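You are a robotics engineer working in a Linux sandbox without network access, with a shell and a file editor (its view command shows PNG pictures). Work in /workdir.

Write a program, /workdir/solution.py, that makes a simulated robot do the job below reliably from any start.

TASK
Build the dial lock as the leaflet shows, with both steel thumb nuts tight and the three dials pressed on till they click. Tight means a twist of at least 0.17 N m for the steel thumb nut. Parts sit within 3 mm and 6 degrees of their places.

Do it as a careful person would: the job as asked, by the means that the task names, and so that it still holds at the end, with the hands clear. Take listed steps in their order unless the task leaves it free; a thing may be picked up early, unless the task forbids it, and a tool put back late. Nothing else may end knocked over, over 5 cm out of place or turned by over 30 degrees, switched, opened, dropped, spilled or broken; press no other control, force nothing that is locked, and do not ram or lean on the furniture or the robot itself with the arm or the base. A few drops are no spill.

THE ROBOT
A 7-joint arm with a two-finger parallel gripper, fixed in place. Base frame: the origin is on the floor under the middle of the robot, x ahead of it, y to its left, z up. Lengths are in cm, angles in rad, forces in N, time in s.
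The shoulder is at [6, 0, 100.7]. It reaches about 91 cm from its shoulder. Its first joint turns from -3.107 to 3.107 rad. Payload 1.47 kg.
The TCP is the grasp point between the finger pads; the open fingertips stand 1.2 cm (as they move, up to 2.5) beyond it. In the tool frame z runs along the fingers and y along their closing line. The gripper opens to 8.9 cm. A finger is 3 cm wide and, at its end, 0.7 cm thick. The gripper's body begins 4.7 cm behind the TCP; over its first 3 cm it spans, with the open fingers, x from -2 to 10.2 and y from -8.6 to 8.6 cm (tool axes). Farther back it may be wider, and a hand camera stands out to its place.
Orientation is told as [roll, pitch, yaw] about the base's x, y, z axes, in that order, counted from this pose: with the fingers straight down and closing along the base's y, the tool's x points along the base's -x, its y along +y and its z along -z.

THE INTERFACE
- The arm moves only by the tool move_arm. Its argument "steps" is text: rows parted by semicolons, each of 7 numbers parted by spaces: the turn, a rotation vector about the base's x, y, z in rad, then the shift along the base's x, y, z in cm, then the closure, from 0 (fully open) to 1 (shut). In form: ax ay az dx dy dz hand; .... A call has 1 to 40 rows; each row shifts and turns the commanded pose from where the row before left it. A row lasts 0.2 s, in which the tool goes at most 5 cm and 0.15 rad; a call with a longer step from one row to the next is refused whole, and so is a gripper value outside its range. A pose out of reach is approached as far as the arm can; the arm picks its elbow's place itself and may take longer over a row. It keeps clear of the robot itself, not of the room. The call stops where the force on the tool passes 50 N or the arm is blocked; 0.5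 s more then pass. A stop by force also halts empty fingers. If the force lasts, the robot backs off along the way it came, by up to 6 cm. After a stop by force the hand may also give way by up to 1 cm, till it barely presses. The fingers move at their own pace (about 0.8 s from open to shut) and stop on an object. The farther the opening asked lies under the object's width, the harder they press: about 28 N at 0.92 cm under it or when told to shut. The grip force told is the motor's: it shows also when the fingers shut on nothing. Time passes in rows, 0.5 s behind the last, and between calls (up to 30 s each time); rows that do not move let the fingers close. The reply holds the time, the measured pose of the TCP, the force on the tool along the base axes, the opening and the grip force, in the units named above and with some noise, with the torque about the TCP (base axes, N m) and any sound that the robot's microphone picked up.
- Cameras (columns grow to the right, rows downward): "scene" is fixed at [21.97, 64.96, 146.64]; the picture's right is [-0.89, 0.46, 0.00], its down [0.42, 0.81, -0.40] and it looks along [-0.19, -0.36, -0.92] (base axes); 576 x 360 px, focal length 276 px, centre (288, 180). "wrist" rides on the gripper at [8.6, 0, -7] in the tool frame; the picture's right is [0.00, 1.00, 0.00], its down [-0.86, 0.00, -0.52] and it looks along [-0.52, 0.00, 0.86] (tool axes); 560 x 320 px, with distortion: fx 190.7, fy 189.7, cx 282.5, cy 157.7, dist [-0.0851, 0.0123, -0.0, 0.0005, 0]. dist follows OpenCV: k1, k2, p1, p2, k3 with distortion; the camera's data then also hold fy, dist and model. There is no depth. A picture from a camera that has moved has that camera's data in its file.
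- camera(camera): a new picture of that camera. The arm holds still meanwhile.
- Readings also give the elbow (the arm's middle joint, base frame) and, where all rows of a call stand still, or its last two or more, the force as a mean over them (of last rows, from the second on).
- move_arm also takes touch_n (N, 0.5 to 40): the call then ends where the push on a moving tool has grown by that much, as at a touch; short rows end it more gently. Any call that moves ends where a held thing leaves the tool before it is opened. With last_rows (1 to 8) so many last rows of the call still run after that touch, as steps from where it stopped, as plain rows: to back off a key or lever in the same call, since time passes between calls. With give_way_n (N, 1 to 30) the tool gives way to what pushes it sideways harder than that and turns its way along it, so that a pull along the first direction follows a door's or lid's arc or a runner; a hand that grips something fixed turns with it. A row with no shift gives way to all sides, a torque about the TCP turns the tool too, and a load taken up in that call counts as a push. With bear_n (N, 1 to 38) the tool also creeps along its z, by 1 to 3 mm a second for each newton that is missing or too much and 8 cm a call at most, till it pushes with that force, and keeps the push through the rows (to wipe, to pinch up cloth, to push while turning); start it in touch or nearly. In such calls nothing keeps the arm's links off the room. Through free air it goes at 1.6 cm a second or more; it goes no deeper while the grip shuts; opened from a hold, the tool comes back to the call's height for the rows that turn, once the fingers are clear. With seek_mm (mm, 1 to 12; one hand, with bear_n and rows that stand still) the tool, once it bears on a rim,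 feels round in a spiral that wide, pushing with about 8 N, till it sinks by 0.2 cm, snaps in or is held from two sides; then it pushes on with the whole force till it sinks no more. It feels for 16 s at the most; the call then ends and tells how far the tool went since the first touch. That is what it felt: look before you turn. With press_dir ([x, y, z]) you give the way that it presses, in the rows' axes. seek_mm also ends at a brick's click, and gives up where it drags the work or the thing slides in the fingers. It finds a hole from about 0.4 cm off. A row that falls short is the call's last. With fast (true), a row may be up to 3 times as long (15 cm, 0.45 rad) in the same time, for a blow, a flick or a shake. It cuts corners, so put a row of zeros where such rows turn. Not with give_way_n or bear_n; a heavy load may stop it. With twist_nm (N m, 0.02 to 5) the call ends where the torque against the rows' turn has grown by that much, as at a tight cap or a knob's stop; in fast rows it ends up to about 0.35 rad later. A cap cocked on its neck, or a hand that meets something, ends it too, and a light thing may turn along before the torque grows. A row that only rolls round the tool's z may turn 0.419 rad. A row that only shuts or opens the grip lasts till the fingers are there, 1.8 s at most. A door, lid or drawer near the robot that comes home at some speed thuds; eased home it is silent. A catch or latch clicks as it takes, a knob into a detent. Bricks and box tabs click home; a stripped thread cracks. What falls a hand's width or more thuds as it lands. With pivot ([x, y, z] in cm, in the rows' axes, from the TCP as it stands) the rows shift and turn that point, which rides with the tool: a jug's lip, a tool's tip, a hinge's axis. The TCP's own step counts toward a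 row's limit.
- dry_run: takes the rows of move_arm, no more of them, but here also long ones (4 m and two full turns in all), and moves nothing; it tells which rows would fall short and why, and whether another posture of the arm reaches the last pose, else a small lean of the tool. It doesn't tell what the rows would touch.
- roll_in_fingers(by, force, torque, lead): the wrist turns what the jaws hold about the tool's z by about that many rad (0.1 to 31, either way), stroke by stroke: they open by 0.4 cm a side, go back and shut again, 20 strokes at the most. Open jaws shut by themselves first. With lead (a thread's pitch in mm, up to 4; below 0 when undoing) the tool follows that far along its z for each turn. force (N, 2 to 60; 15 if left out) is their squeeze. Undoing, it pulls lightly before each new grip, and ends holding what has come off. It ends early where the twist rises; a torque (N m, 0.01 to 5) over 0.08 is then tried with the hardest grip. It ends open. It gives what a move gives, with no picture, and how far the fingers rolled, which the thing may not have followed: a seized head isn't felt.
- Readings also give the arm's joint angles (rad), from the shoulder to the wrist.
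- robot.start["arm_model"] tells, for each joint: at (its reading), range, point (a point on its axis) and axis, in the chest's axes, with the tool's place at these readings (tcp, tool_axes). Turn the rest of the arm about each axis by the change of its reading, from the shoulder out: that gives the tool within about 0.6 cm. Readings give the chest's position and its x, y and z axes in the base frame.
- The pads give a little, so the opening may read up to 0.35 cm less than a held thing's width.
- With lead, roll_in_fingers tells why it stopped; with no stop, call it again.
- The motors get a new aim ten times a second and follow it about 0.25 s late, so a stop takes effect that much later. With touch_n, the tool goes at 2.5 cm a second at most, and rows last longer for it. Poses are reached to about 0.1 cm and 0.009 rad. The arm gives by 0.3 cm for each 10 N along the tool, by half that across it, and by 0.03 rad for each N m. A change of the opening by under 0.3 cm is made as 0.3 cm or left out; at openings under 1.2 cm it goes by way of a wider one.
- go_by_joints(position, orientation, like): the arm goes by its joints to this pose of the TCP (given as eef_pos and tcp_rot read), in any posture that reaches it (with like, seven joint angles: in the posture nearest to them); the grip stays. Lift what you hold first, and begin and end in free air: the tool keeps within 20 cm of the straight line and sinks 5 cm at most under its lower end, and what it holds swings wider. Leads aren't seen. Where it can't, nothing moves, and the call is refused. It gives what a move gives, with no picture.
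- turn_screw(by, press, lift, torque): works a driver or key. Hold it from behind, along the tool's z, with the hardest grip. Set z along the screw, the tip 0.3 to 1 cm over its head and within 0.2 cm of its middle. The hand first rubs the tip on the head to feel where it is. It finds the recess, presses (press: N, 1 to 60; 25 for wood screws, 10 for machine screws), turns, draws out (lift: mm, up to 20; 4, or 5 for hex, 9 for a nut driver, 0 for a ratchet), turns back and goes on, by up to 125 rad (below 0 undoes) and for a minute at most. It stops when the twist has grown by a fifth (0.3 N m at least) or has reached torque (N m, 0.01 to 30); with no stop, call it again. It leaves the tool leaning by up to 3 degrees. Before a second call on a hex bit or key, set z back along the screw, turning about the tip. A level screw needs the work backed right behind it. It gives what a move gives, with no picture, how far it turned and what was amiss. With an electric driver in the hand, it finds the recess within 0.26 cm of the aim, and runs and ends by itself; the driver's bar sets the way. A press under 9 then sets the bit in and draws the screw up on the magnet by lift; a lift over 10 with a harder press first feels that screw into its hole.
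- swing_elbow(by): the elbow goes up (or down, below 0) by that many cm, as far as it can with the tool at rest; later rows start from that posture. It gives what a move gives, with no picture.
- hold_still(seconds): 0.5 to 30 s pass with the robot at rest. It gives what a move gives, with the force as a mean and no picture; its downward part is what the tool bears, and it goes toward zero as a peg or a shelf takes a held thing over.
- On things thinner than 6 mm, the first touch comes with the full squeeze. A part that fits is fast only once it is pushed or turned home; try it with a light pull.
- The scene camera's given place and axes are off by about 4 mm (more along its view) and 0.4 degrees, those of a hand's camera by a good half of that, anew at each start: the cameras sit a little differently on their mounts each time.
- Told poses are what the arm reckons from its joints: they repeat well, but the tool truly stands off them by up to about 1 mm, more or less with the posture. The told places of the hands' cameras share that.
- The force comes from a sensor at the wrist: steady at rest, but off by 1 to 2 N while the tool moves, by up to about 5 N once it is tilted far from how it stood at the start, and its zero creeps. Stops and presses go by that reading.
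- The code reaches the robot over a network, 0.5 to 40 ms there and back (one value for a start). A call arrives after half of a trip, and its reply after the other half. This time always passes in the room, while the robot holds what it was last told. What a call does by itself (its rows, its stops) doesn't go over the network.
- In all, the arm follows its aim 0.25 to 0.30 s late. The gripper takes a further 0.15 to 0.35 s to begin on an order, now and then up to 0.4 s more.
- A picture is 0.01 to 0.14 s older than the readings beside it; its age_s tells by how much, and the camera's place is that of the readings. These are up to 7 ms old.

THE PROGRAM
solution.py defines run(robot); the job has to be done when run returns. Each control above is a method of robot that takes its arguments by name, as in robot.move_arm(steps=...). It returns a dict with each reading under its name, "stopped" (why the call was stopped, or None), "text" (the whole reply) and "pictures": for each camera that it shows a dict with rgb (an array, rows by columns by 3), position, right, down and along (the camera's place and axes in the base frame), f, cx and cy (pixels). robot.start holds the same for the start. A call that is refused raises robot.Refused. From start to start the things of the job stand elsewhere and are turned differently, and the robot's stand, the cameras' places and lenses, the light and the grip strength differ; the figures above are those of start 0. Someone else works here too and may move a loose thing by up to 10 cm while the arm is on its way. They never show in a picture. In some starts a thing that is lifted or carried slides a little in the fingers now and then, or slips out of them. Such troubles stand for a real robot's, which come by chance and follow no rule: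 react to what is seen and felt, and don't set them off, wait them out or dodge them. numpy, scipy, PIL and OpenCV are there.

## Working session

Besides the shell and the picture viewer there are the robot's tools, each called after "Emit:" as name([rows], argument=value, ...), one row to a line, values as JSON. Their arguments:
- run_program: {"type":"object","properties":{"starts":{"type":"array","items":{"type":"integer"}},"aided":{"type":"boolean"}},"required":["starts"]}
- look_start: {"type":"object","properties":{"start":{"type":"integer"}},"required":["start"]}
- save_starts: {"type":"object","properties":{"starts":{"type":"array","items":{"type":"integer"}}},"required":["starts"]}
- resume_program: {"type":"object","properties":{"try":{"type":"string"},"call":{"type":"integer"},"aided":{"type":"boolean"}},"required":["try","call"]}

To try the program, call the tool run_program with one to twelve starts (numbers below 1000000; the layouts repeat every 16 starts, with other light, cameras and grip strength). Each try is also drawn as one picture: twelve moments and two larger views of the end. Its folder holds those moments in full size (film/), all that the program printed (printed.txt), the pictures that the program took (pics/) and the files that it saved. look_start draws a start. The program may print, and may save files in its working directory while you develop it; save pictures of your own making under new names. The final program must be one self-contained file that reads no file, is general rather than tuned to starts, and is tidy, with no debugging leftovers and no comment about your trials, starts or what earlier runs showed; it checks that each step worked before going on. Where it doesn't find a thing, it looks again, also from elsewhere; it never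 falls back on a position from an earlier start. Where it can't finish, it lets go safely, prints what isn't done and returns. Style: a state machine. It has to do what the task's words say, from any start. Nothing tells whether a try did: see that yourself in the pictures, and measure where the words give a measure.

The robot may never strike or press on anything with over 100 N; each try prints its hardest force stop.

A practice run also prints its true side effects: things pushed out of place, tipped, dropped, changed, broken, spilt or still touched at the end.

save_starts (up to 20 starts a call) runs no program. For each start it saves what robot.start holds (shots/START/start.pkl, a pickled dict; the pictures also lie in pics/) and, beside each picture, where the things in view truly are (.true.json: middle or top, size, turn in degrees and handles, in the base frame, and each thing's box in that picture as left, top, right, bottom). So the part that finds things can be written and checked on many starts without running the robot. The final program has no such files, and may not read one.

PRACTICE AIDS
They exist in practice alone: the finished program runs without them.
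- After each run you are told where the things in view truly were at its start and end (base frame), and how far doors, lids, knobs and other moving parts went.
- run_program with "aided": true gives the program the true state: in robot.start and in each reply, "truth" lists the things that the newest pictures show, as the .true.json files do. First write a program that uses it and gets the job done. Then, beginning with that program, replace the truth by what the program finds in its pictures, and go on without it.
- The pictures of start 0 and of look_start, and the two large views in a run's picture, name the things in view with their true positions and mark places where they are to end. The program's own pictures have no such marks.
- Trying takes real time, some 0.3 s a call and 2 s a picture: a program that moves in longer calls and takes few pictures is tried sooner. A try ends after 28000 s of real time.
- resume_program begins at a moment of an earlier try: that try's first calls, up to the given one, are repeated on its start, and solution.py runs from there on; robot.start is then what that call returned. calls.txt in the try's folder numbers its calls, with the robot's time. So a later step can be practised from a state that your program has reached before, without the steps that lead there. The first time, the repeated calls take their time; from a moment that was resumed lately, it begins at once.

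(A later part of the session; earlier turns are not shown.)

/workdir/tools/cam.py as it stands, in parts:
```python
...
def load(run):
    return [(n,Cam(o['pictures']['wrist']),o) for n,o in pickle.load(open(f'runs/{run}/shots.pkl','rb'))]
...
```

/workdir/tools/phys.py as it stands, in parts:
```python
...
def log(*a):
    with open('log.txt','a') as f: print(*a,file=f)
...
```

View /workdir/view/a.png

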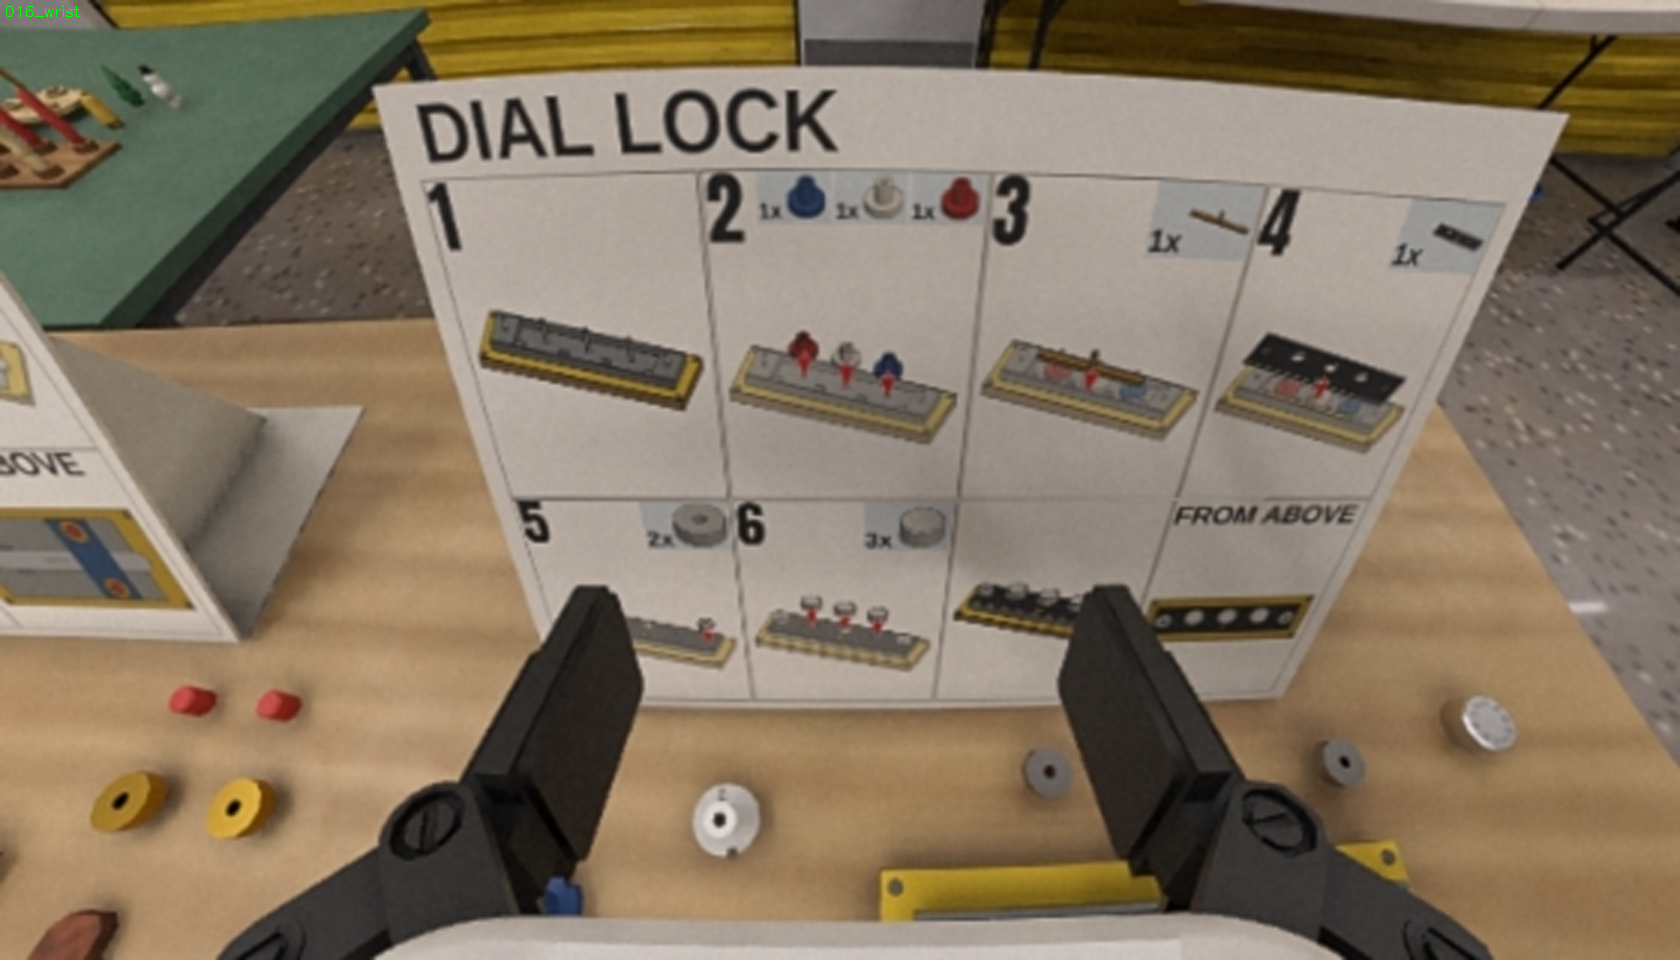

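```bash
cd /workdir && cat runs/007_start4/pics/004_wrist.json 2>/dev/null | head -c 900; ls runs/007_start4/pics runs/007_start6/pics runs/007_start7/pics; python3 - <<'E'
import pickle,numpy as np
S=pickle.load(open('runs/006_start0/shots.pkl','rb'))
p=S[0][1]['pictures']['wrist']; print({k:v for k,v in p.items() if k!='rgb'})
print(S[0][1]['state'])
for n,o in S:
    im=o['pictures']['wrist']['rgb'].astype(np.float32)+8
    a=np.log(im[...,0]/im[...,1]); b=np.log(im[...,1]/im[...,2])
    m=(abs(a-.2)<.07)&(abs(b-.34)<.1)
    print(n,m.mean().round(2),np.median(im[m],0),np.median(a[m]).round(3),np.median(b[m]).round(3),np.median(im[310:,200:360].reshape(-1,3),0))
E
```

```text
runs/007_start4/pics:
000_scene.json
000_scene.png
000_wrist.json
000_wrist.png
005_wrist.json
005_wrist.png
007_wrist.json
007_wrist.png
010_wrist.json
010_wrist.png
012_wrist.json
012_wrist.png

runs/007_start6/pics:
000_scene.json
000_scene.png
000_wrist.json
000_wrist.png
004_wrist.json
004_wrist.png
007_wrist.json
007_wrist.png
009_wrist.json
009_wrist.png
012_wrist.json
012_wrist.png

runs/007_start7/pics:
000_scene.json
000_scene.png
000_wrist.json
000_wrist.png
004_wrist.json
004_wrist.png
007_wrist.json
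007_wrist.png
009_wrist.json
009_wrist.png
012_wrist.json
012_wrist.png
{'position': array([ 52.47,  26.86, 114.42]), 'right': array([ 0.4993, -0.8665, -0.0036]), 'down': array([-0.8665, -0.4993,  0.    ]), 'along': array([-0.0018,  0.003 , -1.    ]), 'f': 190.7, 'cx': 282.5, 'cy': 157.7, 'fy': 189.7, 'dist': array([-0.0851,  0.0123, -0.    ,  0.0005,  0.    ]), 'model': 'radial', 'age_s': 0.036}
{'stopped': None, 'text': "time: 4.0\neef_pos: [49.23, 25.06, 103.92]\ntcp_rot: [-0.003, 0.543, -2.62]\nforce: [0.3, 0.0, 0.1]\ntorque: [0.02, 0.05, 0.01]\nwidth: 8.88\ngrip_force: 0.0\njoint angles: [0.531, -0.284, -0.005, 2.342, 0.0, 0.541, 0.003]\nelbow: [3.3, -1.62, 130.27]\njoints allow a turn about the tool's z of: [3.491, -3.84]\nchest position: [0.01, -0.01, 100.7]\nchest axes: [[1.0, 0.0, 0.0], [0.0, 1.0, 0.0], [0.0, 0.0, 1.0]]", 'time': 4.0, 'eef_pos': [49.23, 25.06, 103.92], 'tcp_rot': [-0.003, 0.543, -2.62], 'force': [0.3, 0.0, 0.1], 'torque': [0.02, 0.05, 0.01], 'width': 8.88, 'grip_force': 0.0, 'joint angles': [0.531, -0.284, -0.005, 2.342, 0.0, 0.541, 0.003], 'elbow': [3.3, -1.62, 130.27], "joints allow a turn about the tool's z of": [3.491, -3.84], 'chest position': [0.01, -0.01, 100.7], 'chest axes': [[1.0, 0.0, 0.0], [0.0, 1.0, 0.0], [0.0, 0.0, 1.0]], 'truth': [{'name': 'red code wheel', 'centre': [21.4, 58.2, 75.3], 'size': [3.4, 3.2, 2.6], 'yaw': 46.0, 'tilt': 0, 'foot_top_z': [74.0, 76.6]}, {'name': 'white code wheel', 'centre': [35.3, 66.2, 75.3], 'size': [3.4, 3.2, 2.6], 'yaw': 151.0, 'tilt': 0, 'foot_top_z': [74.0, 76.6]}, {'name': 'blue code wheel', 'centre': [26.0, 69.4, 75.3], 'size': [3.4, 3.2, 2.6], 'yaw': -88.0, 'tilt': 0, 'foot_top_z': [74.0, 76.6]}, {'name': 'locking bar', 'centre': [47.9, 33.2, 75.6], 'size': [15.0, 1.4, 3.2], 'yaw': 141.0, 'tilt':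 0, 'foot_top_z': [74.0, 77.2]}, {'name': 'black lock cover', 'centre': [29.6, 39.4, 75.7], 'size': [24.0, 5.8, 0.6], 'yaw': -34.0, 'tilt': 0, 'foot_top_z': [75.4, 76.0]}, {'name': 'number dial', 'centre': [49.2, 20.7, 74.8], 'size': [3.2, 3.2, 1.7], 'yaw': 32.0, 'tilt': 0, 'foot_top_z': [74.0, 75.7]}, {'name': 'number dial', 'centre': [68.8, 37.2, 74.8], 'size': [3.2, 3.2, 1.7], 'yaw': 52.0, 'tilt': 0, 'foot_top_z': [74.0, 75.7]}, {'name': 'number dial', 'centre': [60.8, 23.2, 74.8], 'size': [3.2, 3.2, 1.7], 'yaw': 39.0, 'tilt': 0, 'foot_top_z': [74.0, 75.7]}, {'name': 'steel thumb nut', 'centre': [48.8, 55.7, 74.7], 'size': [2.5, 2.4, 1.4], 'yaw': 70.0, 'tilt': 0, 'foot_top_z': [74.0, 75.4]}, {'name': 'steel thumb nut', 'centre': [60.6, 43.4, 74.7], 'size': [2.5, 2.4, 1.4], 'yaw': 157.0, 'tilt': 0, 'foot_top_z': [74.0, 75.4]}, {'name': 'cover rest', 'centre': [29.6, 39.4, 74.7], 'size': [17.2, 7.0, 1.4], 'yaw': -34.0, 'tilt': 0, 'foot_top_z': [74.0, 75.4]}]}
survey 0.3 [175. 144. 105.] 0.199 0.302 [162.  148.  133.5]
survey 0.35 [183. 150. 111.] 0.197 0.296 [183.  169.  153.5]
survey 0.21 [153. 124.  89.] 0.207 0.329 [146. 136. 128.]
survey 0.08 [171. 139.  99.] 0.211 0.333 [156.5 147.5 140.5]
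leaf 0.25 [165. 136. 100.] 0.198 0.298 [189. 179. 171.]
number dial 0.37 [162. 132.  96.] 0.199 0.312 [147.  124.5 100. ]
number dial 0.42 [161. 131.  95.] 0.201 0.314 [141. 120.  95.]
number dial 0.5 [169. 138. 100.] 0.203 0.319 [152.  128.5 103. ]
locking bar 0.46 [174. 143. 105.] 0.199 0.3 [156.  134.5 114. ]
steel thumb nut 0.51 [154. 126.  92.] 0.201 0.307 [139. 121. 101.]
steel thumb nut 0.27 [163. 134. 100.] 0.196 0.288 [136. 121. 105.]
black lock cover 0.36 [168. 138. 103.] 0.199 0.292 [132. 114.  96.]
white code wheel 0.44 [179. 146. 108.] 0.199 0.299 [169. 148. 127.]
blue code wheel 0.66 [173. 142. 104.] 0.199 0.305 [156. 135. 114.]
red code wheel 0.52 [181. 147. 108.] 0.201 0.307 [167.5 144.  121. ]
```

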